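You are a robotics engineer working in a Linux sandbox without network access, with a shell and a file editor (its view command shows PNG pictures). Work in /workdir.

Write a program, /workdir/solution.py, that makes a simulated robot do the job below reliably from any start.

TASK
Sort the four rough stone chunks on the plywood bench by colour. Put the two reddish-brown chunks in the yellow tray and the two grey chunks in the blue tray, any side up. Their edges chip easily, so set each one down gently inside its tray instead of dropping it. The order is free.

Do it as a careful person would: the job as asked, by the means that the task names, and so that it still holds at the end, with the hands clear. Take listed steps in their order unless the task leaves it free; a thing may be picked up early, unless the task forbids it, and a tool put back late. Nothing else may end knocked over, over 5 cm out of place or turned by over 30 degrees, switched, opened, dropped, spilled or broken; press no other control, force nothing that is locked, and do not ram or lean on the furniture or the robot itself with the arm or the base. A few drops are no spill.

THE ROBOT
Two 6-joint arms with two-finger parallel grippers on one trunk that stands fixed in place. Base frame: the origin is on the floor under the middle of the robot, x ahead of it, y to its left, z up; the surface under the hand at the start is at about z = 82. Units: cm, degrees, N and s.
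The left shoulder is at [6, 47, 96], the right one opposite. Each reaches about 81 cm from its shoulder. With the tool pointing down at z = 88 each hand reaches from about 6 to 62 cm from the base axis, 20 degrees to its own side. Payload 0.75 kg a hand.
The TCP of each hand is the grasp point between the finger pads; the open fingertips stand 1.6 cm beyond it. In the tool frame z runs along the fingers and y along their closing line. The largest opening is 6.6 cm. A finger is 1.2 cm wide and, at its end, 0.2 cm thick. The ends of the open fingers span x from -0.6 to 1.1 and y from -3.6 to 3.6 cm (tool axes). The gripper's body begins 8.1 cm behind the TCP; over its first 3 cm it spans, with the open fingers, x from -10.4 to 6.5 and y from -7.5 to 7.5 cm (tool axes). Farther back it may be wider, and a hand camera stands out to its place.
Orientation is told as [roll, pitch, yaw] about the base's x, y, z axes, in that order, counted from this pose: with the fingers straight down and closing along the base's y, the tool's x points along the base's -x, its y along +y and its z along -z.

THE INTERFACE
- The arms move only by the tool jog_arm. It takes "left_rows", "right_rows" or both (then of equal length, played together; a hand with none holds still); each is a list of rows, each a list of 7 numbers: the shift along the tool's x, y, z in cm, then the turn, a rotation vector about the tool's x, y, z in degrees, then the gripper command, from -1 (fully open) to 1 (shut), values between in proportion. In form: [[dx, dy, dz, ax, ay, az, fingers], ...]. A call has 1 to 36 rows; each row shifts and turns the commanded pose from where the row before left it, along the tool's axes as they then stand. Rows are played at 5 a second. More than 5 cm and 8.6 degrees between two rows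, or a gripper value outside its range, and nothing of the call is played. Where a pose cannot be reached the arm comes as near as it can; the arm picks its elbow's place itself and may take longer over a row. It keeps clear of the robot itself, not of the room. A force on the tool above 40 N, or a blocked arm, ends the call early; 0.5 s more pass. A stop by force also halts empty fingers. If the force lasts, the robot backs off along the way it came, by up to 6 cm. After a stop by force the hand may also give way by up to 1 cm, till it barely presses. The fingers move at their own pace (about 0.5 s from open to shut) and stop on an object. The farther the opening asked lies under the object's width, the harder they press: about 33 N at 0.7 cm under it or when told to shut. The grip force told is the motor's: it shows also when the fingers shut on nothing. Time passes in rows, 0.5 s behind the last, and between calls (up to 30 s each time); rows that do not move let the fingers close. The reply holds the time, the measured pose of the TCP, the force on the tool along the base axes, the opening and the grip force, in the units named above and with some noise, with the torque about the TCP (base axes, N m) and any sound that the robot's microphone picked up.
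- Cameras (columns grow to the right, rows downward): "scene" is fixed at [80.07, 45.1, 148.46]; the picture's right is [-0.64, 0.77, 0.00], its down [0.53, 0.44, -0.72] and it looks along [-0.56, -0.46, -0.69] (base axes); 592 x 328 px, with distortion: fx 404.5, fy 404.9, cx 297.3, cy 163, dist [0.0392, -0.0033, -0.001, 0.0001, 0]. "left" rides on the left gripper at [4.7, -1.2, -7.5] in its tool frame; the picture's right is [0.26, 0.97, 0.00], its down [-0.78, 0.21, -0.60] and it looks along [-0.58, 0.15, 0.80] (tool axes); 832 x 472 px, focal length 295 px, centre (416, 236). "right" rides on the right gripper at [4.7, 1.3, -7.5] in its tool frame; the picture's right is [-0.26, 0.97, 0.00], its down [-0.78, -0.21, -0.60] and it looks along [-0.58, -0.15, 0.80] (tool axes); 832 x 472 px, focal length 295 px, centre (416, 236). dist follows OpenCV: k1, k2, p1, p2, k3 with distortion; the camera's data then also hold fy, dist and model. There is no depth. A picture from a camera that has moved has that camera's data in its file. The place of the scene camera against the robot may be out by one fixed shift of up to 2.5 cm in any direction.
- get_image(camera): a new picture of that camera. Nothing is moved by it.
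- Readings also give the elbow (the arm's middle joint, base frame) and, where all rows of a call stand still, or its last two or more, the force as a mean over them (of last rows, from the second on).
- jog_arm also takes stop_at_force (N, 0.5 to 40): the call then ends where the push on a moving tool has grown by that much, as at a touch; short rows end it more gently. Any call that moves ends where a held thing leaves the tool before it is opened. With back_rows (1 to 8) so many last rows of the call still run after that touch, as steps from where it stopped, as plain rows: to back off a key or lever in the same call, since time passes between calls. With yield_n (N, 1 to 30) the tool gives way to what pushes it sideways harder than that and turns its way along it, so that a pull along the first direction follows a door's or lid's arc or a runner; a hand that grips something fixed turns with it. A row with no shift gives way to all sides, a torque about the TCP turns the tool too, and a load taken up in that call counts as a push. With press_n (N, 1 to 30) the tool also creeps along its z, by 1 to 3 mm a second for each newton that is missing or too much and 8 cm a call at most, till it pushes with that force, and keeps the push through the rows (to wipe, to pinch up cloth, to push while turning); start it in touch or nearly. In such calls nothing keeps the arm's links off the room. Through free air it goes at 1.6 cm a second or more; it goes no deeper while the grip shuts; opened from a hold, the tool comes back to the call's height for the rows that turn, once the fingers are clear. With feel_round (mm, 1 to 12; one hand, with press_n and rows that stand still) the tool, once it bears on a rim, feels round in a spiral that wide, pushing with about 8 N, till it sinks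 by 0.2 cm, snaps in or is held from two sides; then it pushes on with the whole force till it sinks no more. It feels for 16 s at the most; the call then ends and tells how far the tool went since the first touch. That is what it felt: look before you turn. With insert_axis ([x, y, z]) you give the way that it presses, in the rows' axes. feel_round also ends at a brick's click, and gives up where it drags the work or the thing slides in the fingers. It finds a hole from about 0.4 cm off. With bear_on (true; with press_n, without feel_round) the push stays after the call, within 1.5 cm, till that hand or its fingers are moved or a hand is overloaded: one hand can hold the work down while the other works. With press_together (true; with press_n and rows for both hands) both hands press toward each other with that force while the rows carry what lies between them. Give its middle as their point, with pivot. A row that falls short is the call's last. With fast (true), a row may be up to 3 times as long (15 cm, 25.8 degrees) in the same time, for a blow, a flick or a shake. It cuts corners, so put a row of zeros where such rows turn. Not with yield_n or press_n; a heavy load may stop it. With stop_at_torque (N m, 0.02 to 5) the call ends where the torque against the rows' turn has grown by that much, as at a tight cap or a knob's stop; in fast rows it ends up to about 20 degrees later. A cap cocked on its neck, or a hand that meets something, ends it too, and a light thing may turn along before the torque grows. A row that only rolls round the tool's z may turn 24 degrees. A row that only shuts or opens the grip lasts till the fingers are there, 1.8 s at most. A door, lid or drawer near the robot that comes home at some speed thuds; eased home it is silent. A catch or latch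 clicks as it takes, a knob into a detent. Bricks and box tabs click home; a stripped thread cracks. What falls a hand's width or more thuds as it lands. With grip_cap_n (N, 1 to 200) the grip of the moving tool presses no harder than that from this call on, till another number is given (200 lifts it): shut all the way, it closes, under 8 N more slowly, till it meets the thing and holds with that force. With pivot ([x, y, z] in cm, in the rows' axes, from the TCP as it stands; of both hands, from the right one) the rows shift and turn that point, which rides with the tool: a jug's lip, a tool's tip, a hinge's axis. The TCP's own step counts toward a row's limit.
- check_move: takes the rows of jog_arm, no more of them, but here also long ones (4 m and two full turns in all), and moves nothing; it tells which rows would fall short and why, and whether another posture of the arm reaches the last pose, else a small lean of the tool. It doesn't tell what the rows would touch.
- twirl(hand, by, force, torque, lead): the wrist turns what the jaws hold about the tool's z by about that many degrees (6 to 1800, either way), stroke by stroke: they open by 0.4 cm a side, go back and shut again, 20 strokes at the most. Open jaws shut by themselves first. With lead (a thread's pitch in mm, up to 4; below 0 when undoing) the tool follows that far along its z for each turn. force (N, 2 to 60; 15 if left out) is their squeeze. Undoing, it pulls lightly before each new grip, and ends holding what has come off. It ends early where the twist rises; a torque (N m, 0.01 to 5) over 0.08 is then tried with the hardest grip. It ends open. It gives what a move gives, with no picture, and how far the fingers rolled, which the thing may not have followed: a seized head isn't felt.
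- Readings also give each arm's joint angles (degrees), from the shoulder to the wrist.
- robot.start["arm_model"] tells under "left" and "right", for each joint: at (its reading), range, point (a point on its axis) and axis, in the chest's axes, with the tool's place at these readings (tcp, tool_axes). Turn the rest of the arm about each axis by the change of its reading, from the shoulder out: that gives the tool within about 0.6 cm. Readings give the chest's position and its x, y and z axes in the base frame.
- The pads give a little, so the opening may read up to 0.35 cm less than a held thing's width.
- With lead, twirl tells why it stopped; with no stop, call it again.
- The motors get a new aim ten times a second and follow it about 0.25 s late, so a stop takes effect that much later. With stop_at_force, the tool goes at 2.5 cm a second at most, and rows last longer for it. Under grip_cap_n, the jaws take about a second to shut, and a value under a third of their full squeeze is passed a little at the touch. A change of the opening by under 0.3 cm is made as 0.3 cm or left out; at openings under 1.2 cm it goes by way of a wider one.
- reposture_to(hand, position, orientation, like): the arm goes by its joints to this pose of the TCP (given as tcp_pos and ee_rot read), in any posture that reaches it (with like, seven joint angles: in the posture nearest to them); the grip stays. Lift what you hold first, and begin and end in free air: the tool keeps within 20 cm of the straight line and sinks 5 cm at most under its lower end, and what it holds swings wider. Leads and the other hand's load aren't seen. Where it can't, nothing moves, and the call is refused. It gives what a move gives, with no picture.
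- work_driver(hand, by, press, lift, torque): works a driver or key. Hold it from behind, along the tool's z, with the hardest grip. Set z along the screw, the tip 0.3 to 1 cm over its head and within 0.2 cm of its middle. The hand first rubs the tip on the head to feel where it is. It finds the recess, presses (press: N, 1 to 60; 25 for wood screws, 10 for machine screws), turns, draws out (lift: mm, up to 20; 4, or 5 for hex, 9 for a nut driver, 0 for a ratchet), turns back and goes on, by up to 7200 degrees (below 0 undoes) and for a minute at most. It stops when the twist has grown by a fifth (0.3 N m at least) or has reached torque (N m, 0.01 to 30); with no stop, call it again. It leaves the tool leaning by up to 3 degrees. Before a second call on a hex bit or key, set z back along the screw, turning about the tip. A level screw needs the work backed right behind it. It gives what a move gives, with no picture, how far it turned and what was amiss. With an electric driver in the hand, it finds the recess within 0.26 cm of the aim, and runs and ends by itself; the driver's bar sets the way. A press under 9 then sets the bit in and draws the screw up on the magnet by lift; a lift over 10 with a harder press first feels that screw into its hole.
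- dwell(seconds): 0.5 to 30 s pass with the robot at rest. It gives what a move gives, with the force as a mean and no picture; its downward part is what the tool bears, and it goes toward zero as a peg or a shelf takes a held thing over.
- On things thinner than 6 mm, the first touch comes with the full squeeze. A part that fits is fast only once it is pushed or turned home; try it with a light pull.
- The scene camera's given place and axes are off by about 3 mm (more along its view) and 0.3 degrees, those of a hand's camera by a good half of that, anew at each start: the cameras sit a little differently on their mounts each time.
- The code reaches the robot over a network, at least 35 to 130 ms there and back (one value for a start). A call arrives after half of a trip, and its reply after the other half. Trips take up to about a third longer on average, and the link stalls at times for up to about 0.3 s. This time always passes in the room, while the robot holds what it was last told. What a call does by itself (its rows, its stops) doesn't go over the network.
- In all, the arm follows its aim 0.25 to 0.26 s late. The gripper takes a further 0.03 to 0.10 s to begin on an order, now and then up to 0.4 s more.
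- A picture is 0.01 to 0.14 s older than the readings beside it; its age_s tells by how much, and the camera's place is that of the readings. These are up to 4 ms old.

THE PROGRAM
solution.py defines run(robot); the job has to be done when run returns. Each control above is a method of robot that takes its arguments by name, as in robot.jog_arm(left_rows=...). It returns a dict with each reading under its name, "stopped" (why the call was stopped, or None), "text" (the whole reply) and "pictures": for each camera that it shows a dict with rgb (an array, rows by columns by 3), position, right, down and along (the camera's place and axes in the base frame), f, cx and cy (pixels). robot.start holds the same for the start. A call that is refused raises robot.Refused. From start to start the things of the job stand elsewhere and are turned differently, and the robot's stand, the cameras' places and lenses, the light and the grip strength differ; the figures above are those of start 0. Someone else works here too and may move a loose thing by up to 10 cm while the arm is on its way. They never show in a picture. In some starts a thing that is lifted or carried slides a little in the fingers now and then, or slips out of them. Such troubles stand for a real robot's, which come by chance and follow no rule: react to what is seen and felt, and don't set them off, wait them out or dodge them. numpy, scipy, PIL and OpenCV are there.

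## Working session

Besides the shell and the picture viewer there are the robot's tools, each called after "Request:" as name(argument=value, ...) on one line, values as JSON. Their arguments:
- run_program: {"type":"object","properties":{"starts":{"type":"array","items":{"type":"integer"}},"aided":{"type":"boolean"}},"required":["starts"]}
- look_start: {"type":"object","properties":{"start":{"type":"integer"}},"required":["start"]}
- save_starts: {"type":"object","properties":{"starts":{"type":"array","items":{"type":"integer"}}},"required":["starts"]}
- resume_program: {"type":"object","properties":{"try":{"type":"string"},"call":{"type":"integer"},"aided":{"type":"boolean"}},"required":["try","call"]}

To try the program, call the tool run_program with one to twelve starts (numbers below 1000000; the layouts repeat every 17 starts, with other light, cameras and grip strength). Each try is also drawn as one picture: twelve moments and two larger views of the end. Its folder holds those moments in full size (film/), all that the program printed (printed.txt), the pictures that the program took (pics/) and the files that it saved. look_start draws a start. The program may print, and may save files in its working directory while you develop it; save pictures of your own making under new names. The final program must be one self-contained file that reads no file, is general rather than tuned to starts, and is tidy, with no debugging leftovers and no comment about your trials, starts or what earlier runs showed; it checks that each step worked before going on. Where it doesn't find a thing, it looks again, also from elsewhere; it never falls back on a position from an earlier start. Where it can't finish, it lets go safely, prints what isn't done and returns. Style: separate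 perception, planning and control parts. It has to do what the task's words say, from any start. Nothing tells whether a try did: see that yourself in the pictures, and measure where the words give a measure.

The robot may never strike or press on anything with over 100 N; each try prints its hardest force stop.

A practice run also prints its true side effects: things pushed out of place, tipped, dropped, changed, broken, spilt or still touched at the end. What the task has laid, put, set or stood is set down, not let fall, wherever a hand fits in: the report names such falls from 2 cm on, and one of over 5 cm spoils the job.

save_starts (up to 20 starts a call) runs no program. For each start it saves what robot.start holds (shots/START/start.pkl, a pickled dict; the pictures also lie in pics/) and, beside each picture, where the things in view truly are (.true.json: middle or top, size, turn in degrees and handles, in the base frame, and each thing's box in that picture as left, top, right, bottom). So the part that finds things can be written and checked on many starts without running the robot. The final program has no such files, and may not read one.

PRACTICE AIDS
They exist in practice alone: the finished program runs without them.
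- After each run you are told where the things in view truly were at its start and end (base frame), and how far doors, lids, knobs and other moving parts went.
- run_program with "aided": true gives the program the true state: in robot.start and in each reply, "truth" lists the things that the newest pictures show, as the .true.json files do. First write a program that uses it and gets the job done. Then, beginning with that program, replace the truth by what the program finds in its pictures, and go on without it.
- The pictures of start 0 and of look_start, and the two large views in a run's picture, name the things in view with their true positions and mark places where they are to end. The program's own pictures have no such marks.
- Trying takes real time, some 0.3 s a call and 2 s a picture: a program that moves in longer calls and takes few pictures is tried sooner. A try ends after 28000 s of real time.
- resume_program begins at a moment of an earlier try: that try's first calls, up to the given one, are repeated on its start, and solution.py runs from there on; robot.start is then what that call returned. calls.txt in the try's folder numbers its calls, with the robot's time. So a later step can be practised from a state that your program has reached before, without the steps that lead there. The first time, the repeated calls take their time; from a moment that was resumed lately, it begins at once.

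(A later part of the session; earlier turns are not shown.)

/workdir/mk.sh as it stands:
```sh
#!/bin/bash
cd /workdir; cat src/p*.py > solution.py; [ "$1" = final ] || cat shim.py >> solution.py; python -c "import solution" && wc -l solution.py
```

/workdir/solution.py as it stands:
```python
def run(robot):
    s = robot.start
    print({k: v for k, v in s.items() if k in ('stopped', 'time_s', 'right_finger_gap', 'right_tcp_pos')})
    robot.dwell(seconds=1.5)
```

```bash
cd /workdir && cat src/p2_tray.py src/p3_plan.py
```

```text
@dataclass
class TrayFit:
    tray: Tray
    skew: np.ndarray         # how the hand truly is turned from its readings
    camera: Camera           # of the last view, corrected for that
    doubt: float             # how loosely the pictures fix the tray's place


def tray_border(view, colour, near):
    """Pixels on the silhouette of the tray-coloured patch that stands on wood, and its middle."""
    patches = []
    for contour in outer_contours(view.trays[colour]):
        outline = convex_hull(view.read_camera.on_plane(contour, RIM_Z - 1))
        if polygon_area(outline) > 3:
            middle = polygon_centre(outline)
            if in_work_area(middle) and (near is None or distance(middle, near) < 19):
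                around = pushed_out(along_polygon(convex_hull(contour), 2), 5 * view.grain)
                on_wood = np.sum(sample(view.woody, around)) / max(np.sum(~sample(view.unsure, around)), 1)
                patches.append((min(polygon_area(outline), 150) * min(on_wood, 0.7), middle, contour))
    if not patches:
        return None
    weight, middle, main = max(patches, key=lambda patch: patch[0])
    parts = [contour for _, other, contour in patches if distance(other, middle) < 14]
    if colour != "yellow":                       # shaded yellow passes for wood
        parts = [contour for contour in parts if contour is main or not view.wood_between(main, contour)]
    border = np.vstack(parts)
    border = border[distance_outside(convex_hull(border).astype(float), border) > -2.0 * view.grain]
    border = border[~sample(view.unsure, border) & (sample(view.light, pushed_out(border, 3 * view.grain)) > -2.0)]
    enough = weight > (12 if near is None else 7) and len(border) > 30
    return (border[::len(border) // 200 + 1], middle) if enough else None


def box_misfit(tray, camera, border):
    """How far, in pixels, the border lies outside the silhouette of the tray."""
    nadir, above = camera.position[:2], camera.position[2] - RIM_Z
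    foot = nadir + (tray.corners() - nadir) * above / (above + TRAY_SIZE[2])
    points = camera.on_plane(border, RIM_Z)
    outside = distance_outside(convex_hull(np.vstack([tray.corners(), foot])), points)
    return outside / camera.pixel_size(at_height(points, RIM_Z))


def fit_tray(views, colour, expected=None):
    """Fit the tray's box to its silhouettes, together with the real skew and height of the hand.

    None if the tray is not seen, or if the views do not all show a box of its size in one place.
    """
    seen = [tray_border(view, colour, expected and expected.centre) for view in views]
    if not all(seen):
        return None
    skew_doubt = 3.5 if views[0].hidden.any() else 0.4

    # The unknowns v: the tray's x, y and yaw, the hand's skew (3) and error in height, and for
    # each view but the last a small sideways shift.
    def cameras(v):
        shifts = np.r_[v[7:], 0, 0].reshape(-1, 2)
        return [view.camera(v[3:6], np.r_[shift, v[6]]) for view, shift in zip(views, shifts)]

    def misfits(v):
        return [box_misfit(Tray(colour, v[:2], v[2]), camera, border) for camera, (border, _) in zip(cameras(v), seen)]

    def residuals(v, guess):
        robust = [np.sign(off) * np.sqrt(np.log1p((off / 1.5) ** 2) * 60 / len(off)) for off in misfits(v)]
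        turned = nearest_half_turn(v[2] - guess[2], 0)
        return np.r_[np.concatenate(robust), (v[:2] - guess[:2]) / 6, turned / 30,
                     v[3:6] / skew_doubt, v[6] / 0.6, v[7:] / 0.12]

    places = [(seen[0][1], yaw) for yaw in range(0, 180, 30)]
    places += [(seen[0][1], expected.yaw), (expected.centre, expected.yaw)] if expected else []
    starts = [np.r_[centre, yaw, np.zeros(2 + 2 * len(views))] for centre, yaw in places]
    scale = np.r_[1, 1, 6, 3, 3, 3, np.ones(2 * len(views) - 1)]
    best = min((least_squares(residuals, start, args=(starts[-1] if expected else start,),
                              x_scale=scale, max_nfev=40, ftol=1e-4) for start in starts), key=lambda fit: fit.cost)
    if min(np.mean(np.abs(off) < 3) for off in misfits(best.x)) < 0.55:
        return None
    tray = Tray(colour, best.x[:2], nearest_half_turn(best.x[2], expected.yaw if expected else 0))
    spread = np.linalg.inv(best.jac.T @ best.jac)[:2, :2]
    return TrayFit(tray, best.x[3:6], cameras(best.x)[-1], np.sqrt(np.linalg.eigvalsh(spread)[-1]))


# ========================================================================= planning

FINGERS_DOWN = np.diag([-1.0, 1.0, -1.0])
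MAX_TRAY_PITCH = 24.0        # a hand that leans more does not fit into a tray
MAX_PITCH = 45.0
MAX_SWING = 150.0            # how far the wrist may turn from the arm's own heading
RELEASE_OPENING = 1.1
WALL_OPENING = 3.6           # of fingers that come down astride a tray's wall
WALL_MARGIN = 0.3            # a fingertip any nearer to a wall may be on its other side
REACH_MARGIN = 2.9           # nearer to full stretch, the joints' friction reads as an overload


@dataclass(frozen=True)
class Pose:
    position: np.ndarray     # of the TCP
    yaw: float               # the heading in which the hand's camera looks
    tilt: np.ndarray         # rotation vector about the base's x and y, from fingers down

    @classmethod
    def of(cls, position, yaw, pitch=0.0, roll=0.0):
        """Pitch leans the fingers forward along the heading; roll raises one above the other."""
        return cls(np.array(position, float), yaw, flat_turn(yaw) @ [roll, -pitch])

    @property
    def axes(self):
        return lean(self.tilt) @ turn("z", self.yaw) @ FINGERS_DOWN

    def shifted(self, shift):
        return replace(self, position=self.position + shift)

    def raised_to(self, z):
        return replace(self, position=at_height(self.position[:2], z))

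    def towards(self, other, share):
        return Pose(*(a + share * (b - a) for a, b in zip(vars(self).values(), vars(other).values())))

    def fingertips(self, gap):
        return self.position + np.vstack([finger_corners(gap, side)[0] for side in (1, -1)]) @ self.axes.T

    def hand_points(self, gap):
        """Points on the fingers and under the body of a hand in this pose."""
        heights = np.arange(FINGER[0, 0], FINGER[-1, 0], -0.8)
        points = [along_polygon(BODY * [k, k, 1], 1.5) for k in (1.0, 0.7)]
        for side in (1, -1):
            corners = finger_corners(gap, side).reshape(len(FINGER), -1)
            cuts = np.array([np.interp(-heights, -FINGER[:, 0], column) for column in corners.T]).T
            points += [along_polygon(cut.reshape(4, 3), 1.5) for cut in cuts]
        return self.position + np.vstack(points) @ self.axes.T


class Reach:
    """What one arm can reach: its wrist has to stay in a sphere round its shoulder."""

    def __init__(self, model, chest):
        shoulder, elbow, wrist = (chest + model["point"][joint] for joint in (1, 3, 5))
        self.shoulder = shoulder
        self.radius = distance(shoulder, elbow) + distance(elbow, wrist) - REACH_MARGIN
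        self.hand_length = distance(wrist, chest + model["tcp"])

    def heading(self, point):
        return np.degrees(np.arctan2(*(point[:2] - self.shoulder[:2])[::-1]))

    def covers(self, pose):
        return distance(pose.position - self.hand_length * pose.axes[:, 2], self.shoulder) <= self.radius

    def leaned(self, pose, degrees):
        """The pose with the fingers leaning that much more away from the shoulder."""
        return replace(pose, tilt=pose.tilt + degrees * direction(self.heading(pose.position) - 90))

    def lean_needed(self, pose):
        return next((degrees for degrees in range(60) if self.covers(self.leaned(pose, degrees))), 60)

    def fitted(self, pose):
        return self.leaned(pose, self.lean_needed(pose))

    def pitch_needed(self, point):
        """For a grasp on the bench at this x, y."""
        return self.lean_needed(Pose.of(at_height(point, CHUNK_Z), 0.0))


def viewpoint(reach, eye, pose, height, slope):
    """The pose, backed off to this height so that its position is seen between the fingers.

    The line of sight starts at eye (tool frame) and runs forward by slope for each cm down.
    """
    target = pose.position
    for _ in range(30):
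        offset, sight = pose.axes @ (eye * [1, 0, 1]), pose.axes @ [-slope, 0, 1]
        pose = replace(pose, position=target - offset - sight * (target[2] - offset[2] - height) / sight[2])
        if reach.covers(pose):
            break
        pose = reach.leaned(pose, 2)
    return pose


def clearance(points, origin, trays, chunks):
    """For each point, the distance to the nearest tray wall or chunk; below zero beyond it, seen from origin."""
    flat, z = points[..., :2], points[..., 2]
    room = np.full(z.shape, 9.0)
    for tray in trays:
        depth = tray.depth_inside(flat)
        to_wall = depth - TRAY_WALL if tray.depth_inside(origin) > 0 else -depth
        over = z - RIM_Z + 0.6
        room = np.minimum(room, np.where(over > 0, np.hypot(np.maximum(to_wall, 0), over), to_wall) - 0.1)
    for chunk in chunks:
        over = np.maximum(z - BENCH_Z - CHUNK_HEIGHT, 0)
        room = np.minimum(room, np.maximum(distance_outside(chunk.outline, flat), over - 0.5))
    return room


def crowding(room, weights=1.0):
    """A cost that grows as points get nearer than a safe margin to something."""
    closeness = weights * np.clip(1 - room / 1.3, 0, 2.5)
    return 3 * closeness.max() + 30 * closeness.mean()


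def seen_crowding(points, view, clutter):
    """As crowding, for whatever the picture shows; low things are likelier than tall ones."""
    camera = view.camera()
    pixels = camera.project(points)
    room = np.where(sample(view.unsure, pixels), 1.2, sample(clutter, pixels) * camera.pixel_size(points))
    return crowding(room, np.interp(points[:, 2] - BENCH_Z, [2.0, 4.5, 7.0, 12.0], [1.0, 0.5, 0.2, 0.0]))


@dataclass
class Grasp:
    yaw: float
    pitch: float
    roll: float
    width: float             # of the chunk between the pads
    opening: float
    shape: np.ndarray        # the chunk's outline with x along the hand's heading

    def pose(self, centre, yaw=None, floor=BENCH_Z):
        """The hand's pose round the chunk, its fingertips on the floor."""
        pose = Pose.of(at_height(centre, floor + CHUNK_HEIGHT / 2), self.yaw if yaw is None else yaw,
                       self.pitch, self.roll)
        axes = pose.axes
        pose = pose.shifted(-axes @ PAD)
        return pose.shifted(axes[:, 2] * (floor - pose.fingertips(self.opening)[:, 2].min()) / axes[2, 2])


def jaw_fit(shape):
    """For jaws that close along y: the outline's width there, and how slanted it meets them."""
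    edge = along_polygon(shape, 0.1)
    back, front = (edge[np.abs(edge[:, 0] - x) < 0.3, 1] for x in (-0.7, 0.7))
    width = max(back.max(), front.max()) - min(back.min(), front.min())
    return width, (abs(back.max() - front.max()) + abs(back.min() - front.min())) / 1.4


def plan_grasp(reach, chunk, max_pitch, view, failed_yaws, trays, others):
    """The grasp with the best mix of narrow, square, upright, clear and untried; None if out of reach."""
    clutter = None if any(tray.holds(chunk) for tray in trays) else view.clutter_distance(but=chunk)
    leans = sorted(itertools.product(np.arange(0, max_pitch + 1, 3), (0, -4, 4, -8, 8)),
                   key=lambda option: option[0] + 3 * abs(option[1]))
    options = []
    for swing in range(-120, 121, 6):
        yaw = reach.heading(chunk.centre) + swing
        centre = at_height(chunk.centre, CHUNK_Z + 0.5)
        pitch, roll = next((option for option in leans if reach.covers(Pose.of(centre, yaw, *option))), (None, None))
        if pitch is None:
            continue
        shape = chunk.shape @ flat_turn(yaw)
        width, slant = jaw_fit(shape)
        for spare in (2.3, 1.6, 1.1):
            grasp = Grasp(yaw, pitch, roll, width, min(width + spare, MAX_GAP), shape)
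            pose = grasp.pose(chunk.centre)
            points = pose.hand_points(grasp.opening)
            cost = width + 1.5 * slant + (pitch + 3 * abs(roll)) / 12 + abs(swing) / 250
            cost += 1.2 * (2.3 - (grasp.opening - width)) + crowding(clearance(points, chunk.centre, trays, others))
            cost += 10 * max(WALL_MARGIN - clearance(pose.fingertips(grasp.opening), chunk.centre, trays, []).min(), 0)
            cost += 1.5 * sum(abs(nearest_half_turn(yaw - failed, 0)) < 20 for failed in failed_yaws)
            cost += 0 if clutter is None else seen_crowding(points, view, clutter)
            options.append((cost, grasp))
    return min(options, key=lambda option: option[0])[1] if options else None


def within_walls(pose, opening, tray):
    """The pose, shifted as little as it takes for the fingertips to come down well inside the tray."""
    axes = flat_turn(tray.yaw)
    tips = (pose.fingertips(opening)[:, :2] - tray.centre) @ axes
    limit = TRAY_SIZE[:2] / 2 - TRAY_WALL - 2 * WALL_MARGIN
    shift = np.maximum(-tips.min(axis=0) - limit, 0) - np.maximum(tips.max(axis=0) - limit, 0)
    return pose.shifted(at_height(axes @ shift, 0))


def plan_set_down(reach, tray, grasp, gap, others, last):
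    """The place and heading in the tray with the most room; None if there is too little.

    Unless it is the last chunk for this tray, the tray's near end is left free.
    """
    along = np.arange(-4.4 if last or others else 3.2, 4.5, 0.2)
    spots = tray.centre + grid(along, np.arange(-2, 2.1, 0.25)) @ flat_turn(tray.yaw).T
    best = (-0.2, None)
    for swing in range(-90, 91, 10):
        if abs(tray.yaw + swing - reach.heading(tray.centre)) > MAX_SWING:
            continue
        pose = grasp.pose(np.zeros(2), tray.yaw + swing, BENCH_Z + TRAY_WALL)
        hand = pose.hand_points(gap + RELEASE_OPENING / 2)
        load = at_height(along_polygon(grasp.shape, 0.6) @ flat_turn(pose.yaw).T, CHUNK_Z)
        points = np.vstack([load, hand[hand[:, 2] < RIM_Z + 1]]) + at_height(spots, 0)[:, None]
        room = clearance(points, tray.centre, [tray], others)
        merit = -np.log(np.exp(-6 * room).sum(axis=1)) / 6 + 0.4         # a soft minimum of the room
        spot = spots[np.argmax(merit)]
        merit = merit.max() - abs(swing) / 300 - reach.lean_needed(pose.shifted(at_height(spot, 0))) / 25
        if merit > best[0]:
            best = (merit, (spot, pose.yaw))
    return best[1]


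def plan_stopover(carrier, owner, chunk, grasp, trays, others, bench, view=None):
    """A free place on the bench that one arm can bring the chunk to and the other take it from."""
    clutter = view and view.clutter_distance(but=chunk)
    ring = direction(np.arange(0, 360, 20)).T
    patch = np.vstack([at_height(radius * ring, CHUNK_Z) for radius in (1, 2.5, 4, 5.5)])
    options = []
    for spot in bench_grid(1.5):
        if distance_outside(bench, spot) > 0 or distance(spot, chunk.centre) > 35:
            continue
        pitch = owner.pitch_needed(spot)
        if pitch > MAX_TRAY_PITCH - 8 or any(tray.depth_inside(spot) > -3 for tray in trays):
            continue
        yaw = grasp.yaw + carrier.heading(spot) - carrier.heading(chunk.centre)
        pose = grasp.pose(spot, yaw)
        points = np.vstack([patch + at_height(spot, 0), pose.hand_points(grasp.opening)])
        cost = pitch / 14 + carrier.lean_needed(pose) / 5 + distance(spot, chunk.centre) / 40
        cost += max(distance_outside(bench, spot) + 3, 0) / 4
        cost += crowding(clearance(points, spot, trays, others))
        cost += seen_crowding(points, view, clutter) if view else 0
        options.append((cost, (spot, yaw)))
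    return min(options, key=lambda option: option[0])[1] if options else None


def plan_slide(reach, tray, home, other_trays, chunks):
    """Two poses of a hand astride one wall of the tray: where it stands, and where it is to stand."""
    home = replace(home, yaw=nearest_half_turn(home.yaw, tray.yaw))
    end, side = (TRAY_SIZE[:2] - TRAY_WALL) / 2
    holds = [(point, 0) for point in grid((0, -3, 3), (-side, side))]
    holds += itertools.product(grid((-end, end), (0,)), (-90, 90))
    options = []
    for point, swing in holds:
        poses = [Pose.of(at_height(place.centre + flat_turn(place.yaw) @ point, RIM_Z), place.yaw + swing)
                 for place in (tray, home)]
        cost = crowding(clearance(poses[0].hand_points(WALL_OPENING), tray.centre, other_trays, chunks))
        cost += sum(reach.lean_needed(pose) / 4 + abs(pose.yaw - reach.heading(tray.centre)) / 90 for pose in poses)
        options.append((cost, poses))
    return min(options, key=lambda option: option[0])[1]
```

```bash
cd /workdir && head -c 29000 src/p4_ctrl.py
```

```text
# ========================================================================== control

TRAVEL_Z = 93.5              # hand and load pass over everything near the chunks
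OVER_RIM_Z = 91.0
DOWN = np.array([0.0, 0.0, -1.0])
GRIP_FORCE = 30
MIN_BORNE_LAG = 0.6          # a hand that rests on something stays this far above its command
MAX_FREE_LAG = 1.9           # in free air it is never so far above it
TOUCH_FORCE = 8.0            # friction alone reads as less than this upward force
BORNE_FORCE = 20.0           # a finger that only slides past something reads as less than this
RAKE = 2.0                   # how far a chunk is drawn off a tray's wall
MAX_STEPS = 120
MAX_FAILURES = 4             # at one place on the bench
MAX_SLIDES = 3


class Trouble(Exception):
    """A step did not work as planned."""


class Arm:
    """One arm with its gripper and camera."""

    def __init__(self, robot, side):
        self.robot, self.side, self.reading = robot, side, robot.start
        self.partner = None                      # the other arm
        self.reach = Reach(robot.start["arm_model"][side], np.array(robot.start["chest position"]))
        picture = robot.start["pictures"][side]
        self.tint = wood_tint(picture)
        self.aim = self.measured                 # the commanded pose
        self.opening = MAX_GAP                   # the commanded gap
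        self.eye = (np.array(picture["position"]) - self.aim.position) @ self.aim.axes

    @property
    def measured(self):
        position = np.array(self.reading[f"{self.side}_tcp_pos"])
        rotation = turn("xyz", self.reading[f"{self.side}_ee_rot"])
        yaw = np.degrees(np.arctan2(rotation[1, 0] - rotation[0, 1], rotation[0, 0] + rotation[1, 1]))
        heading = self.reach.heading(position)
        tilt = Rotation.from_matrix(rotation @ turn("z", -yaw)).as_rotvec(degrees=True)[:2]
        return Pose(position, heading + (yaw - heading + 180) % 360 - 180, tilt)

    @property
    def height(self):
        return self.reading[f"{self.side}_tcp_pos"][2]

    @property
    def upward_force(self):
        return self.reading[f"{self.side}_ft_force"][2]

    @property
    def gap(self):
        return self.reading[f"{self.side}_finger_gap"]

    @property
    def shut(self):
        return self.opening == 0

    @property
    def holding(self):
        return self.shut and self.gap > 1.8

    def look(self):
        picture = self.robot.get_image(camera=self.side)["pictures"][self.side]
        pose = self.measured
        return View(picture, self.tint, (pose.position, pose.axes, self.gap, self.holding))

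    def look_at(self, target, yaw, height, slope):
        self.travel(viewpoint(self.reach, self.eye, Pose.of(target, yaw), height, slope))
        return self.look()

    def _jog(self, poses, **options):
        """Go through the poses, one row each."""
        rows = []
        for before, after in zip([self.aim] + poses, poses):
            twist = Rotation.from_matrix(before.axes.T @ after.axes).as_rotvec(degrees=True)
            row = np.r_[(after.position - before.position) @ before.axes, twist, 1 - 2 * self.opening / MAX_GAP]
            rows.append(row.tolist())
        try:
            self.reading = self.robot.jog_arm(**{f"{self.side}_rows": rows}, **options)
        except self.robot.Refused as refusal:
            raise Trouble(f"a move of the {self.side} arm was refused: {refusal}") from refusal
        self.aim, self.partner.reading = poses[-1], self.reading
        if self.reading["stopped"]:              # a stop leaves both arms commanded where they are
            self.aim, self.partner.aim = self.measured, self.partner.measured

    def _follow(self, poses):
        """Jog with the grip unchanged; returns why the call was stopped, if it was."""
        held = self.holding
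        self._jog(poses)
        if held and not self.holding:
            raise Trouble("the chunk slipped out of the fingers")
        return self.reading["stopped"]

    def move(self, pose, step=3.0):
        """Go straight to the pose, leaning the hand as far as it takes to reach it."""
        start, pose = self.aim, self.reach.fitted(pose)
        turning = abs(pose.yaw - start.yaw) + distance(pose.tilt, start.tilt)
        count = int(max(distance(pose.position, start.position) / step, turning / 8)) + 1
        path = [start.towards(pose, k / count) for k in range(1, count + 1)] + [pose]
        for first in range(0, len(path), 36):
            stopped = self._follow(path[first:first + 36])
            if stopped:
                raise Trouble(f"the {self.side} arm was stopped: {stopped}")

    def rise(self, height=TRAVEL_Z):
        if self.aim.position[2] < height - 0.6:
            self.move(self.aim.raised_to(height), step=2.0)

    def travel(self, pose):
        self.rise()
        if not self.holding:
            self.opening = MAX_GAP
        self.move(pose)

    def park(self):
        position = self.reach.shoulder * [1, 0.9, 1] + [24, 0, 10]
        if distance(self.aim.position, position) > 1:
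            self.travel(Pose.of(position, 0.0))

    def set_gap(self, opening):
        self.opening = float(np.clip(opening, 0, MAX_GAP))
        self._jog([self.aim] * 2, grip_cap_n=GRIP_FORCE)

    def feel_down(self, pose, way, lowest):
        """Step along the way toward the pose till something bears the hand, or down to lowest.

        Friction in the joints blurs the force readings, so a touch is told by the hand ceasing
        to follow, and sooner where the force agrees. Returns whether there was one.
        """
        def on_way(z):
            return pose.shifted(way * (z - pose.position[2]) / way[2])

        pose = replace(pose, tilt=self.reach.fitted(on_way(self.aim.position[2])).tilt)
        pose = self.reach.fitted(pose)
        self.move(on_way(self.aim.position[2]), step=1.5)
        following, stalls = False, 0
        while self.height > lowest:
            before = self.height
            wary = stalls or following and self.upward_force > TOUCH_FORCE
            step = np.clip((before - pose.position[2] - 0.5) / 2, 0.25, 0.25 if wary else 1.0)
            stopped = self._follow([on_way(self.aim.position[2] - step)])
            share, lag = (before - self.height) / step, self.height - self.aim.position[2]
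            following = following or share > 0.6
            stalls = stalls + 1 if following and share < 0.35 else 0
            stalled = stalls >= (2 if self.upward_force > TOUCH_FORCE else 4) or self.upward_force > BORNE_FORCE
            if stopped or lag > (MIN_BORNE_LAG if stalled else MAX_FREE_LAG):
                self._follow([self.aim.shifted(-0.6 * way)])
                return True
        return False

    def let_go(self):
        """Open just enough to leave the chunk where it lies, and draw the fingers off it."""
        self.set_gap(self.gap + RELEASE_OPENING)
        self.rise()


class World:
    """What is known of the trays and the chunks."""

    def __init__(self):
        self.trays = {}                          # by the colour of the chunks that belong in them
        self.lost = set(TRAY_FOR)                # trays that have to be searched for
        self.located = set()                     # trays that a hand has seen from near
        self.checked = set()                     # trays looked into since the last grasp
        self.homes = {}                          # the trays as they stood before a chunk slipped
        self.settled = {colour: [] for colour in TRAY_FOR}       # chunks that are to stay in their tray
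        self.fallen = []                         # those of them that were not set down
        self.loose = []                          # all other chunks
        self.on_bench = []                       # points known to lie over the bench
        self.mirages = []                        # places where a close look found no chunk
        self.failures = []                       # place and heading of each grasp that failed

    def missing(self, colour):
        return CHUNKS_PER_TRAY - len(self.settled[colour])

    def done(self):
        return all(colour in self.checked and self.missing(colour) <= 0 for colour in TRAY_FOR)

    def knocked_aside(self):
        return [colour for colour, home in self.homes.items()
                if colour not in self.lost and not self.trays[colour].is_near(home, 3.0, 18)]

    def chunks(self):
        return self.loose + [chunk for chunks in self.settled.values() for chunk in chunks]

    def obstacles(self, chunk):
        """The trays, and the chunks other than this one."""
        others = [other for other in self.chunks() if distance(other.centre, chunk.centre) > 3]
        return list(self.trays.values()), others

    def failed_yaws(self, chunk):
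        return [yaw for place, yaw in self.failures if distance(chunk.centre, place) < 4]

    def is_stuck(self, chunk):
        """Whether the chunk has fallen into its own tray, and grasps keep failing there."""
        tray = self.trays[chunk.colour]
        return tray.holds(chunk) and sum(tray.depth_inside(place) > 0 for place, _ in self.failures) >= MAX_FAILURES - 1

    def is_settled(self, chunk):
        return any(distance(chunk.centre, other.centre) < 3.2 for other in self.settled[chunk.colour])

    def tray_round(self, chunk):
        return next((tray for tray in self.trays.values() if tray.holds(chunk)), None)

    def forget(self, chunk, radius=4.5):
        self.loose = [other for other in self.loose
                      if other.colour != chunk.colour or distance(other.centre, chunk.centre) > radius]

    def remember(self, chunks):
        for chunk in chunks:
            self.forget(chunk)
        self.loose += [chunk for chunk in chunks if not self.is_settled(chunk)]

    def leave_in_tray(self, chunk):
        self.forget(chunk, 3.0)
        self.settled[chunk.colour].append(chunk)
        self.fallen.append(chunk)

    def remember_tray(self, colour, tray):
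        if colour in self.trays:
            self.settled[colour] = [self.trays[colour].carries(chunk, tray) for chunk in self.settled[colour]]
        self.trays[colour] = tray
        self.lost.discard(colour)

    def doubt_tray(self, colour):
        self.located.discard(colour)
        self.checked.discard(colour)


class Sorter:
    """Looks for trays and chunks and moves the chunks one by one."""

    def __init__(self, robot):
        self.robot, self.world = robot, World()
        self.arms = left, right = Arm(robot, "left"), Arm(robot, "right")
        left.partner, right.partner = right, left
        self.scene_tint = wood_tint(robot.start["pictures"]["scene"])

    def arm_at(self, point):
        return min(self.arms, key=lambda arm: distance(arm.reach.shoulder[:2], point))

    def use(self, arm):
        """Get every other arm out of the way."""
        for other in self.arms:
            if other is not arm:
                other.park()
        return arm

    # ---- looking

    def scene_view(self):
        return View(self.robot.get_image(camera="scene")["pictures"]["scene"], self.scene_tint)

    def survey(self):
        """Take rough places of trays and chunks from the scene camera."""
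        world = self.world
        self.use(None)
        view = self.scene_view()
        chunks = [chunk for chunk in view.chunks() if all(distance(chunk.centre, p) > 3 for p in world.mirages)]
        for colour in TRAY_FOR:
            fit = fit_tray([view], TRAY_FOR[colour])
            if fit:
                chunks = [chunk for chunk in chunks if fit.tray.depth_inside(chunk.centre) < 0]
                if colour in world.lost or distance(fit.tray.centre, world.trays[colour].centre) > 5:
                    world.remember_tray(colour, fit.tray)
                    world.doubt_tray(colour)
        for colour in TRAY_FOR:
            world.remember([chunk for chunk in chunks if chunk.colour == colour][:world.missing(colour)])

    def scan(self, point):
        """Look over one part of the bench with a hand."""
        world = self.world
        view = self.use(self.arm_at(point)).look_at(at_height(point, CHUNK_Z), 0.0, height=104, slope=0.35)
        for colour in list(world.lost):
            fit = fit_tray([view], TRAY_FOR[colour])
            if fit:
                world.remember_tray(colour, fit.tray)
        world.remember([chunk for chunk in view.chunks() if not chunk.in_tray and distance(chunk.centre, point) < 22])

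    def look_into(self, colour, swing):
        """Locate a tray with an empty hand, turned by swing from its length; returns the chunks in and round it."""
        world = self.world
        for _ in range(3):
            tray = world.trays[colour]
            arm = self.use(self.arm_at(tray.centre))
            heading = arm.reach.heading(tray.centre)
            tray = replace(tray, yaw=nearest_half_turn(tray.yaw, heading))
            yaw = nearest_half_turn(tray.yaw + swing, heading)
            view = arm.look_at(at_height(tray.centre, RIM_Z), yaw, height=100, slope=0.42)
            fit = fit_tray([view], tray.colour, tray)
            if fit is None:
                world.lost.add(colour)
                world.doubt_tray(colour)
                raise Trouble(f"the {tray.colour} tray is not where it was")
            world.remember_tray(colour, fit.tray)
            if fit.tray.is_near(tray, 4.0, 20):
                break
        return [chunk for chunk in view.chunks(fit.camera) if fit.tray.depth_inside(chunk.centre) > -6]

    def inspect_tray(self, colour):
        """See where a tray stands and what lies in it; if that is less than expected, also from its side."""
        world = self.world

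        def count(chunks):
            return sum(map(world.trays[colour].holds, chunks))

        expected, chunks = count(world.chunks()), self.look_into(colour, 0)
        if count(chunks) < expected:
            chunks = max(chunks, self.look_into(colour, 90), key=count)
        tray = world.trays[colour]
        world.settled[colour] = [chunk for chunk in chunks
                                 if chunk.colour == colour and tray.holds(chunk) and world.is_settled(chunk)]
        world.loose = [chunk for chunk in world.loose if not tray.holds(chunk)]
        world.remember(chunks)
        world.on_bench += list((tray.corners() + 3 * tray.centre) / 4)
        world.located.add(colour)
        world.checked.add(colour)

    def match(self, view, expected, radius, camera=None, sure=False):
        """The loose chunk of the expected one's colour that the view shows nearest to it."""
        world = self.world
        chunks = [chunk for chunk in view.chunks(camera, expected if sure else None)
                  if distance(chunk.centre, expected.centre) < 14]
        near = [chunk for chunk in chunks if chunk.colour == expected.colour and not world.is_settled(chunk)
                and distance(chunk.centre, expected.centre) < radius]
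        found = min(near, key=lambda chunk: distance(chunk.centre, expected.centre), default=None)
        world.remember([chunk for chunk in chunks if chunk is found or chunk.whole and not chunk.in_tray])
        return found

    def find_chunk(self, arm, chunk):
        """Look at a chunk from above and behind, so that what stands round it shows too."""
        world = self.world
        for _ in range(3):
            expected = chunk
            heading = arm.reach.heading(chunk.centre)
            view = arm.look_at(at_height(chunk.centre, CHUNK_Z), heading, height=98, slope=0.42)
            world.forget(expected, 0.1)
            chunk = self.match(view, expected, 12)
            if chunk and chunk.in_tray:
                colour = min(world.trays, key=lambda colour: distance(world.trays[colour].centre, chunk.centre))
                fit = fit_tray([view], TRAY_FOR[colour], world.trays[colour])
                if fit:
                    world.remember_tray(colour, fit.tray)
                    world.forget(chunk, 0.1)
                    chunk = self.match(view, expected, 12, fit.camera)
            if chunk is None:
                world.mirages.append(expected.centre)
                world.checked.clear()
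                raise Trouble("no chunk lies where one was expected")
            if chunk.whole and distance(chunk.centre, expected.centre) < 4.5:
                break
        world.on_bench.append(chunk.centre)
        return view, chunk

    def find_tray(self, arm, colour, grasp):
        """With a chunk in the hand only the tray's near end shows: see it from two heights."""
        for _ in range(6):
            views = []
            for height, slope in ((96.5, 0.12), (OVER_RIM_Z, 0.1)):
                tray = self.world.trays[colour]
                end = at_height(tray.centre - TRAY_SIZE[0] / 2 * direction(tray.yaw), RIM_Z)
                pose = viewpoint(arm.reach, arm.eye, Pose.of(end, tray.yaw, grasp.pitch, grasp.roll), height, slope)
                (arm.move if views else arm.travel)(pose)
                views.append(arm.look())
                fit = fit_tray(views, tray.colour, tray)
                if fit is None or fit.doubt > 2.5:
                    self.relocate_tray(arm, colour, fit)
                    break
                self.world.remember_tray(colour, fit.tray)
                if distance(fit.tray.centre, tray.centre) > 3:
                    break
            else:
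                return views, fit
        raise Trouble(f"the {TRAY_FOR[colour]} tray was not found")

    def relocate_tray(self, arm, colour, fit):
        """The tray's end did not show: look again from higher up and with the scene camera."""
        tray = self.world.trays[colour]
        if fit is None:
            arm.rise(104)
            fit = fit_tray([arm.look()], tray.colour, tray) or fit_tray([self.scene_view()], tray.colour, tray)
        if fit:
            back = 4 * (fit.doubt > 2.5) * direction(fit.tray.yaw)
            self.world.remember_tray(colour, replace(fit.tray, centre=fit.tray.centre - back))

    def find_stopover(self, arm, owner, chunk, grasp):
        """Choose a free place on the bench, look at it, and choose again by what is seen."""
        plan = partial(plan_stopover, arm.reach, owner.reach, chunk, grasp, *self.world.obstacles(chunk),
                       convex_hull(np.array(self.world.on_bench)))
        place = plan()
        if place is None:
            raise Trouble("no place on the bench lies within reach of both hands")
        return plan(arm.look_at(at_height(place[0], CHUNK_Z), arm.reach.heading(place[0]), height=102, slope=0.35))

    # ---- taking

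    def line_up(self, arm, chunk, grasp, floor):
        """Close in on the chunk along the fingers' line; returns it, the grasping pose and the way."""
        sightings = []
        for above in (14.5, 7.2):
            attitude = Pose.of(at_height(chunk.centre, floor + CHUNK_HEIGHT / 2), grasp.yaw, grasp.pitch, grasp.roll)
            arm.move(viewpoint(arm.reach, PAD, attitude, floor + above, slope=0.0))
            view = arm.look()
            chunk = self.match(view, chunk, 3.0, sure=True)
            if chunk is None:
                raise Trouble("the chunk is no longer where it was")
            sightings.append((view, chunk))
        found = triangulate(sightings)
        if found is None:
            raise Trouble("the chunk has moved between two looks")
        skew, centre = found
        pose, tray = grasp.pose(centre, floor=floor), self.world.tray_round(chunk)
        fit = tray and fit_tray([view], tray.colour, tray)
        if fit:
            pose = within_walls(pose, grasp.opening, fit.tray)
        return replace(chunk, centre=centre), replace(pose, tilt=pose.tilt - skew), pose.axes[:, 2]

    def check_walls(self, arm, view, chunk):
        """Make sure that closing the fingers will not catch a tray's wall along with the chunk."""
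        tips = arm.measured.fingertips(arm.gap)
        for tray in self.world.trays.values():
            if tray.depth_inside(chunk.centre) < -6:
                continue
            fit = fit_tray([view], tray.colour, tray)
            if fit is None and tray.holds(chunk):
                raise Trouble("the walls round the chunk do not show")
            if fit and clearance(tips, chunk.centre, [fit.tray], []).min() < WALL_MARGIN:
                raise Trouble("a tray's wall may stand between the fingers")

    @staticmethod
    def rake(arm, chunk, tray):
        """With a finger that has come down between the chunk and a wall, draw the chunk off that wall."""
        across = arm.aim.axes[:, 1] * [1, 1, 0]
        if arm.measured.fingertips(arm.gap)[:, 2].max() < RIM_Z - 0.3:
            arm.move(arm.aim.shifted(RAKE * np.sign(across[:2] @ (tray.centre - chunk.centre)) * across), step=0.4)

    def pick(self, arm, chunk, grasp):
        """Grasp the chunk; returns the TCP's height over the floor that it lies on."""
        tray = self.world.tray_round(chunk)
        floor = BENCH_Z + TRAY_WALL * bool(tray)
        chunk, pose, way = self.line_up(arm, chunk, grasp, floor)
        self.world.checked.clear()
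        arm.opening = grasp.opening
        arm.feel_down(pose, way, lowest=pose.position[2] + 0.45)
        if arm.height > pose.position[2] + 1.1:
            if tray:
                self.rake(arm, chunk, tray)
            raise Trouble("a finger came down on something")
        view = arm.look()
        if not view.stone_between_fingers(chunk.colour):
            raise Trouble("the chunk is not between the fingers")
        self.check_walls(arm, view, chunk)
        arm.set_gap(0)
        if not arm.holding or arm.gap < grasp.width - 1.5:
            arm.set_gap(grasp.opening)
            raise Trouble("the fingers did not close on the chunk")
        self.world.forget(chunk, 3.0)
        return arm.height - floor

    def lift(self, arm, chunk):
        """Lift the chunk; near the bench's front edge, bring it in over the bench on the way up."""
        inward = min(np.mean(self.world.on_bench, axis=0)[0] - chunk.centre[0], 5.0)
        if inward > 1 and not self.world.tray_round(chunk):
            arm.rise(RIM_Z + CHUNK_HEIGHT)
            arm.move(arm.aim.raised_to(TRAVEL_Z).shifted([inward, 0, 0]), step=2.0)
        arm.rise()

    # ---- setting down

    def lower(self, arm, pose):
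        """Lower the held chunk until it rests, at about this pose."""
        if not arm.feel_down(pose, DOWN, lowest=pose.position[2] - 1.8):
            raise Trouble("nothing was felt where the chunk should come to rest")
        if arm.height > pose.position[2] + 1.6:
            raise Trouble("the chunk came down on something")

    def put_in_tray(self, arm, chunk, grasp, grip_height):
        world, colour = self.world, chunk.colour
        views, fit = self.find_tray(arm, colour, grasp)
        for _ in range(3):
            inside = [other for other in world.chunks() if fit.tray.depth_inside(other.centre) > 0]
            place = plan_set_down(arm.reach, fit.tray, grasp, arm.gap, inside, last=world.missing(colour) == 1)
            if place is None:
                world.loose, world.settled[colour] = world.loose + world.settled[colour], []
                raise Trouble("what lies in the tray leaves no room")
            pose = grasp.pose(*place)
            pose = replace(pose, tilt=pose.tilt - fit.skew[:2])
            if distance(pose.position[:2], arm.measured.position[:2]) < 1.5:
                break
            arm.move(pose.raised_to(OVER_RIM_Z))
            views.append(arm.look())
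            fit = fit_tray(views, fit.tray.colour, fit.tray)
            if fit is None:
                raise Trouble("the tray has moved")
            world.remember_tray(colour, fit.tray)
        self.lower(arm, pose.raised_to(BENCH_Z + TRAY_WALL + grip_height))
        fit = fit_tray([arm.look()], fit.tray.colour, fit.tray)
        if fit is None or fit.tray.depth_inside(place[0]) < 1.5:
            raise Trouble("the tray is not round the chunk")
        arm.let_go()
        world.settled[colour].append(replace(chunk, centre=place[0], shape=grasp.shape @ flat_turn(place[1]).T))

    def put_on_bench(self, arm, chunk, grasp, grip_height, spot, yaw):
        pose = grasp.pose(spot, yaw)
        arm.travel(pose.raised_to(TRAVEL_Z))
        arm.move(pose.raised_to(OVER_RIM_Z))
        self.lower(arm, pose.raised_to(BENCH_Z + grip_height))
        arm.let_go()

    @staticmethod
    def unload(arm, steps):
        """Try the steps in turn till the hand is empty; if all fail, let go only where the chunk rests."""
        for step in steps:
            try:
                step()
            except Trouble as trouble:
                print(trouble)
            if not arm.holding:
                return
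        with suppress(Trouble):
            arm.feel_down(arm.aim.raised_to(CHUNK_Z), DOWN, lowest=BENCH_Z)
        arm.let_go()

    def slide_back(self, colour):
        """Take a tray that a slipped chunk has knocked aside by its wall, and slide it to where it stood."""
        world = self.world
        tray, home = world.trays[colour], world.homes[colour]
        arm = self.use(self.arm_at(tray.centre))
        others = [other for other in world.trays.values() if other is not tray]
        start, end = plan_slide(arm.reach, tray, home, others, world.chunks())
        arm.travel(start.raised_to(TRAVEL_Z))
        arm.opening = WALL_OPENING
        world.doubt_tray(colour)
        if arm.feel_down(start, DOWN, lowest=RIM_Z):
            raise Trouble("a finger came down on something")
        try:
            arm.set_gap(0)
            if not 0.1 < arm.gap < TRAY_WALL + 0.5:
                raise Trouble("the fingers did not close on the tray's wall")
            arm.move(end.raised_to(arm.aim.position[2]), step=0.6)
            world.remember_tray(colour, home)
        finally:
            arm.let_go()

    # ---- the job

    def owner(self, chunk):
        return self.arm_at(self.world.trays[chunk.colour].centre)

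    def is_handy(self, chunk):
        """Whether the tray's arm can grasp the chunk upright enough to set it into the tray."""
        return self.owner(chunk).reach.pitch_needed(chunk.centre) <= MAX_TRAY_PITCH - 3

    def carrier(self, chunk):
        """The arm that is to take the chunk."""
        return self.owner(chunk) if self.is_handy(chunk) else self.arm_at(chunk.centre)

    def next_chunk(self):
        """The loose chunk that is easiest to bring to its tray."""
        world = self.world

        def effort(chunk):
            pitch = self.owner(chunk).reach.pitch_needed(chunk.centre)
            return len(world.failed_yaws(chunk)), not world.tray_round(chunk), pitch // 8, chunk.colour, pitch

        wanted = [chunk for chunk in world.loose if chunk.colour not in world.lost and world.missing(chunk.colour) > 0]
        return min((chunk for chunk in wanted if effort(chunk)[0] < MAX_FAILURES), key=effort, default=None)

    def move_chunk(self, chunk):
        """Bring a chunk into its tray or, if it lies too far for that, nearer to the tray's arm."""
        world = self.world
        arm = self.use(self.carrier(chunk))
        view, chunk = self.find_chunk(arm, chunk)
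        if self.carrier(chunk) is not arm:       # change arms once only: they may never agree on its place
            arm = self.use(self.carrier(chunk))
            view, chunk = self.find_chunk(arm, chunk)
        direct = arm is self.owner(chunk) and self.is_handy(chunk)
        grasp = plan_grasp(arm.reach, chunk, MAX_TRAY_PITCH if direct else MAX_PITCH, view,
                           world.failed_yaws(chunk), *world.obstacles(chunk))
        world.failures.append((chunk.centre, grasp.yaw if grasp else 0.0))
        if grasp is None:
            raise Trouble("the chunk is out of reach")
        stopover = None if direct else self.find_stopover(arm, self.owner(chunk), chunk, grasp)
        load = arm, chunk, grasp, self.pick(arm, chunk, grasp)
        world.failures.pop()
        trays = {colour: world.trays[colour] for colour in world.located}

        deliver = partial(self.put_in_tray, *load) if direct else partial(self.put_on_bench, *load, *stopover)
        spots = np.linspace(chunk.centre, np.mean(world.on_bench, axis=0), 4)
        put_back = [partial(self.put_on_bench, *load, spot, grasp.yaw) for spot in spots]
        self.unload(arm, [partial(self.lift, arm, chunk), deliver, deliver] + put_back)
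        world.remember([replace(chunk, centre=arm.measured.position[:2])])
        if arm.shut:                             # the chunk was not let go but slipped
            world.homes = {**trays, **world.homes}
        if direct:
            world.located.discard(chunk.colour)

    def sort(self):
        """Check trays, move chunks and search for what is missing, till nothing is left to do."""
        world = self.world
        lookouts = grid((42, 54, 33), (8, -8, 24, -24, 42, -42))
        searches = [self.survey] + [partial(self.scan, point) for point i
```

```bash
cd /workdir && tail -c +28700 src/p4_ctrl.py; cat shim.py; ls
```

```text
d(chunk.colour)

    def sort(self):
        """Check trays, move chunks and search for what is missing, till nothing is left to do."""
        world = self.world
        lookouts = grid((42, 54, 33), (8, -8, 24, -24, 42, -42))
        searches = [self.survey] + [partial(self.scan, point) for point in lookouts]
        untried, slides = 2 * searches, 0
        for _ in range(MAX_STEPS):
            chunk = self.next_chunk()
            due = sorted(set(TRAY_FOR) - world.lost - (world.located if chunk else world.checked))
            try:
                if due:
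                    self.inspect_tray(min(due, key=lambda colour: colour in world.located))
                elif chunk and world.is_stuck(chunk):
                    world.leave_in_tray(chunk)
                elif chunk:
                    self.move_chunk(chunk)
                    untried = 2 * searches
                elif untried and not world.done():
                    untried.pop(0)()
                elif world.knocked_aside() and slides < MAX_SLIDES:
                    slides += 1
                    self.slide_back(world.knocked_aside()[0])
                else:
                    return
            except Trouble as trouble:
                print(trouble)


def run(robot):
    sorter = Sorter(robot)
    sorter.sort()
    try:
        sorter.use(None)
    except Trouble as trouble:
        print(trouble)
    for colour, tray in TRAY_FOR.items():
        count = len(sorter.world.settled[colour])
        outcome = "Done" if count >= CHUNKS_PER_TRAY and colour in sorter.world.checked else "Not done"
        print(f"{outcome}: {count} of {CHUNKS_PER_TRAY} {colour} chunks are known to lie in the {tray} tray.")
    for chunk in sorter.world.fallen:
        print(f"Not done: a {chunk.colour} chunk fell into its tray and could not be taken up again to be set down.")
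    for colour in sorter.world.knocked_aside():
        print(f"Not done: the {TRAY_FOR[colour]} tray is not back where it stood.")


# ---------------------------------------------------------------- development shim
import pickle as _pk, time as _tm, traceback as _tb
np.set_printoptions(precision=2, suppress=True, linewidth=200)
_LOG, _TXT, _AIM = [], [], [0]
_jog0 = Arm._jog
def _jog1(self, poses, **k):
    _AIM[0] = poses[-1].position
    return _jog0(self, poses, **k)
Arm._jog = _jog1
_real_run, _real_print = run, print
def print(*a):
    _TXT.append('!! ' + ' '.join(map(str, a))); _real_print(*a)
def _t(*a): _TXT.append(' '.join(map(str, a)))
class _Spy:
    def __init__(s, r): s.r = r; s.start = r.start; s.Refused = r.Refused; s.n = 0; s.truth = r.start.get('truth')
    def __getattr__(s, name):
        def f(**k):
            r = getattr(s.r, name)(**k); s.n += 1
            _LOG.append((s.n, name, k, {a: ({c: {x: y for x, y in p.items() if x != 'rgb'} for c, p in b.items()} if a == 'pictures' else b) for a, b in r.items()}))
            if name == 'jog_arm':
                h = 'left' if 'left_rows' in k else 'right'
                _t(f"  {s.n} t{r['time_s']} {h[0]} n{len(k[h+'_rows'])}", r[h+'_tcp_pos'], r[h+'_ee_rot'], 'lag', np.array(r[h+'_tcp_pos']) - _AIM[0], 'F', r[h+'_ft_force'], 'gap', r[h+'_finger_gap'], r[h+'_gripper_force'], (r['stopped'] or '')[:150], *[f'{a}={b}' for a, b in r.items() if 'sound' in a])
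            else: _t(f'  {s.n} pic', k.get('camera'))
            return r
        return f
def _short(x):
    if isinstance(x, Chunk): return f'<{x.colour} {x.centre} w{int(x.whole)} t{int(x.in_tray)} s{x.score:.2f} a{polygon_area(x.shape):.0f}>'
    if isinstance(x, Tray): return f'<{x.colour} {x.centre} {x.yaw % 180:.0f}>'
    if isinstance(x, TrayFit): return f'{_short(x.tray)} skew {x.skew} doubt {x.doubt:.2f}'
    if isinstance(x, Grasp): return f'<grasp yaw {x.yaw:.0f} p {x.pitch} r {x.roll} w {x.width:.2f} o {x.opening:.2f}>'
    if isinstance(x, Pose): return f'<{x.position} {x.yaw:.0f} {x.tilt}>'
    if isinstance(x, (list, tuple)): return '[' + ', '.join(map(_short, x)) + ']'
    if isinstance(x, float): return f'{x:.2f}'
    if isinstance(x, (View, Camera, Arm, Sorter, Reach)): return '.'
    return str(x)
def _wrap(owner, name, args=False):
    f = owner[name] if isinstance(owner, dict) else getattr(owner, name)
    def g(*a, **k):
        if args: _t('>>', name, _short(a[1:]))
        t = _tm.process_time(); r = f(*a, **k); t = _tm.process_time() - t
        if not args or r is not None: _t('    ', name, '->', _short(r), f'({t:.1f}s)' if t > .5 else '')
        return r
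    if isinstance(owner, dict): owner[name] = g
    else: setattr(owner, name, g)
for _n in ('fit_tray', 'triangulate', 'plan_grasp', 'plan_set_down', 'plan_stopover', 'plan_slide', 'within_walls'): _wrap(globals(), _n)
_wrap(View, 'chunks')
for _n in ('survey', 'scan', 'inspect_tray', 'move_chunk', 'put_in_tray', 'put_on_bench', 'slide_back'): _wrap(Sorter, _n, True)
_wrap(Arm, 'feel_down', True)
def run(robot):
    try: _real_run(_Spy(robot))
    except Exception: print(_tb.format_exc())
    finally:
        open('trace.txt', 'w').write('\n'.join(_TXT) + '\n')
        _pk.dump(({k: v for k, v in robot.start.items()}, _LOG), open('log.pkl', 'wb'))
cand.py
col.py
dbg.py
dbg2.py
desc.py
dev_r610.py
ed.py
explib.py
feat.py
final_v1.py
final_v2.py
final_v3.py
final_v4.py
final_v5.py
fing.py
fitcam.py
inj_drop.py
inj_drop2.py
inj_home.py
inj_r610.py
inj_resume.py
inject.py
lib.py
m1.png
m2.png
mk.sh
mont.py
old
old2
pics
probe.py
probe_body.py
runs
shim.py
shots
show.py
show2.py
solution.py
src
src_v4
src_v5
stall.py
start0
t_610.py
t_610b.py
t_all.py
t_between.py
t_bot.py
t_desc.py
t_edge.py
t_edge2.py
t_feat.py
t_force.py
t_force2.py
t_force3.py
t_hand.py
t_high.py
t_hold.py
t_one.py
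t_plan.py
t_relay.py
t_roll.py
t_runs.py
t_scene.py
t_scene2.py
t_seq.py
t_seq2.py
t_stop.py
t_stop2.py
t_tight.py
t_tray.py
t_wall.py
t_weight.py
t_yel.py
tr.sh
v_10213.png
v_10223.png
v_10223b.png
v_1207.png
v_1207b.png
v_2416.png
v_4648.png
v_force.png
v_one.png
v_tray.py
vb.py
wall.pkl
weight.pkl
```

```bash
cd /workdir && ./mk.sh final && cp solution.py final_v6.py && awk 'length>120' solution.py | wc -l && grep -n "open(\|pickle\|truth\|TODO\|debug" solution.py; python -m pyflakes solution.py 2>&1 | head; tail -5 solution.py; ls runs | tail -5
```

```text
1392 solution.py
0
python3.13: No module named pyflakes
        print(f"{outcome}: {count} of {CHUNKS_PER_TRAY} {colour} chunks are known to lie in the {tray} tray.")
    for chunk in sorter.world.fallen:
        print(f"Not done: a {chunk.colour} chunk fell into its tray and could not be taken up again to be set down.")
    for colour in sorter.world.knocked_aside():
        print(f"Not done: the {TRAY_FOR[colour]} tray is not back where it stood.")
046_start110
046_start115
046_start118
047_start118
048_start118
```

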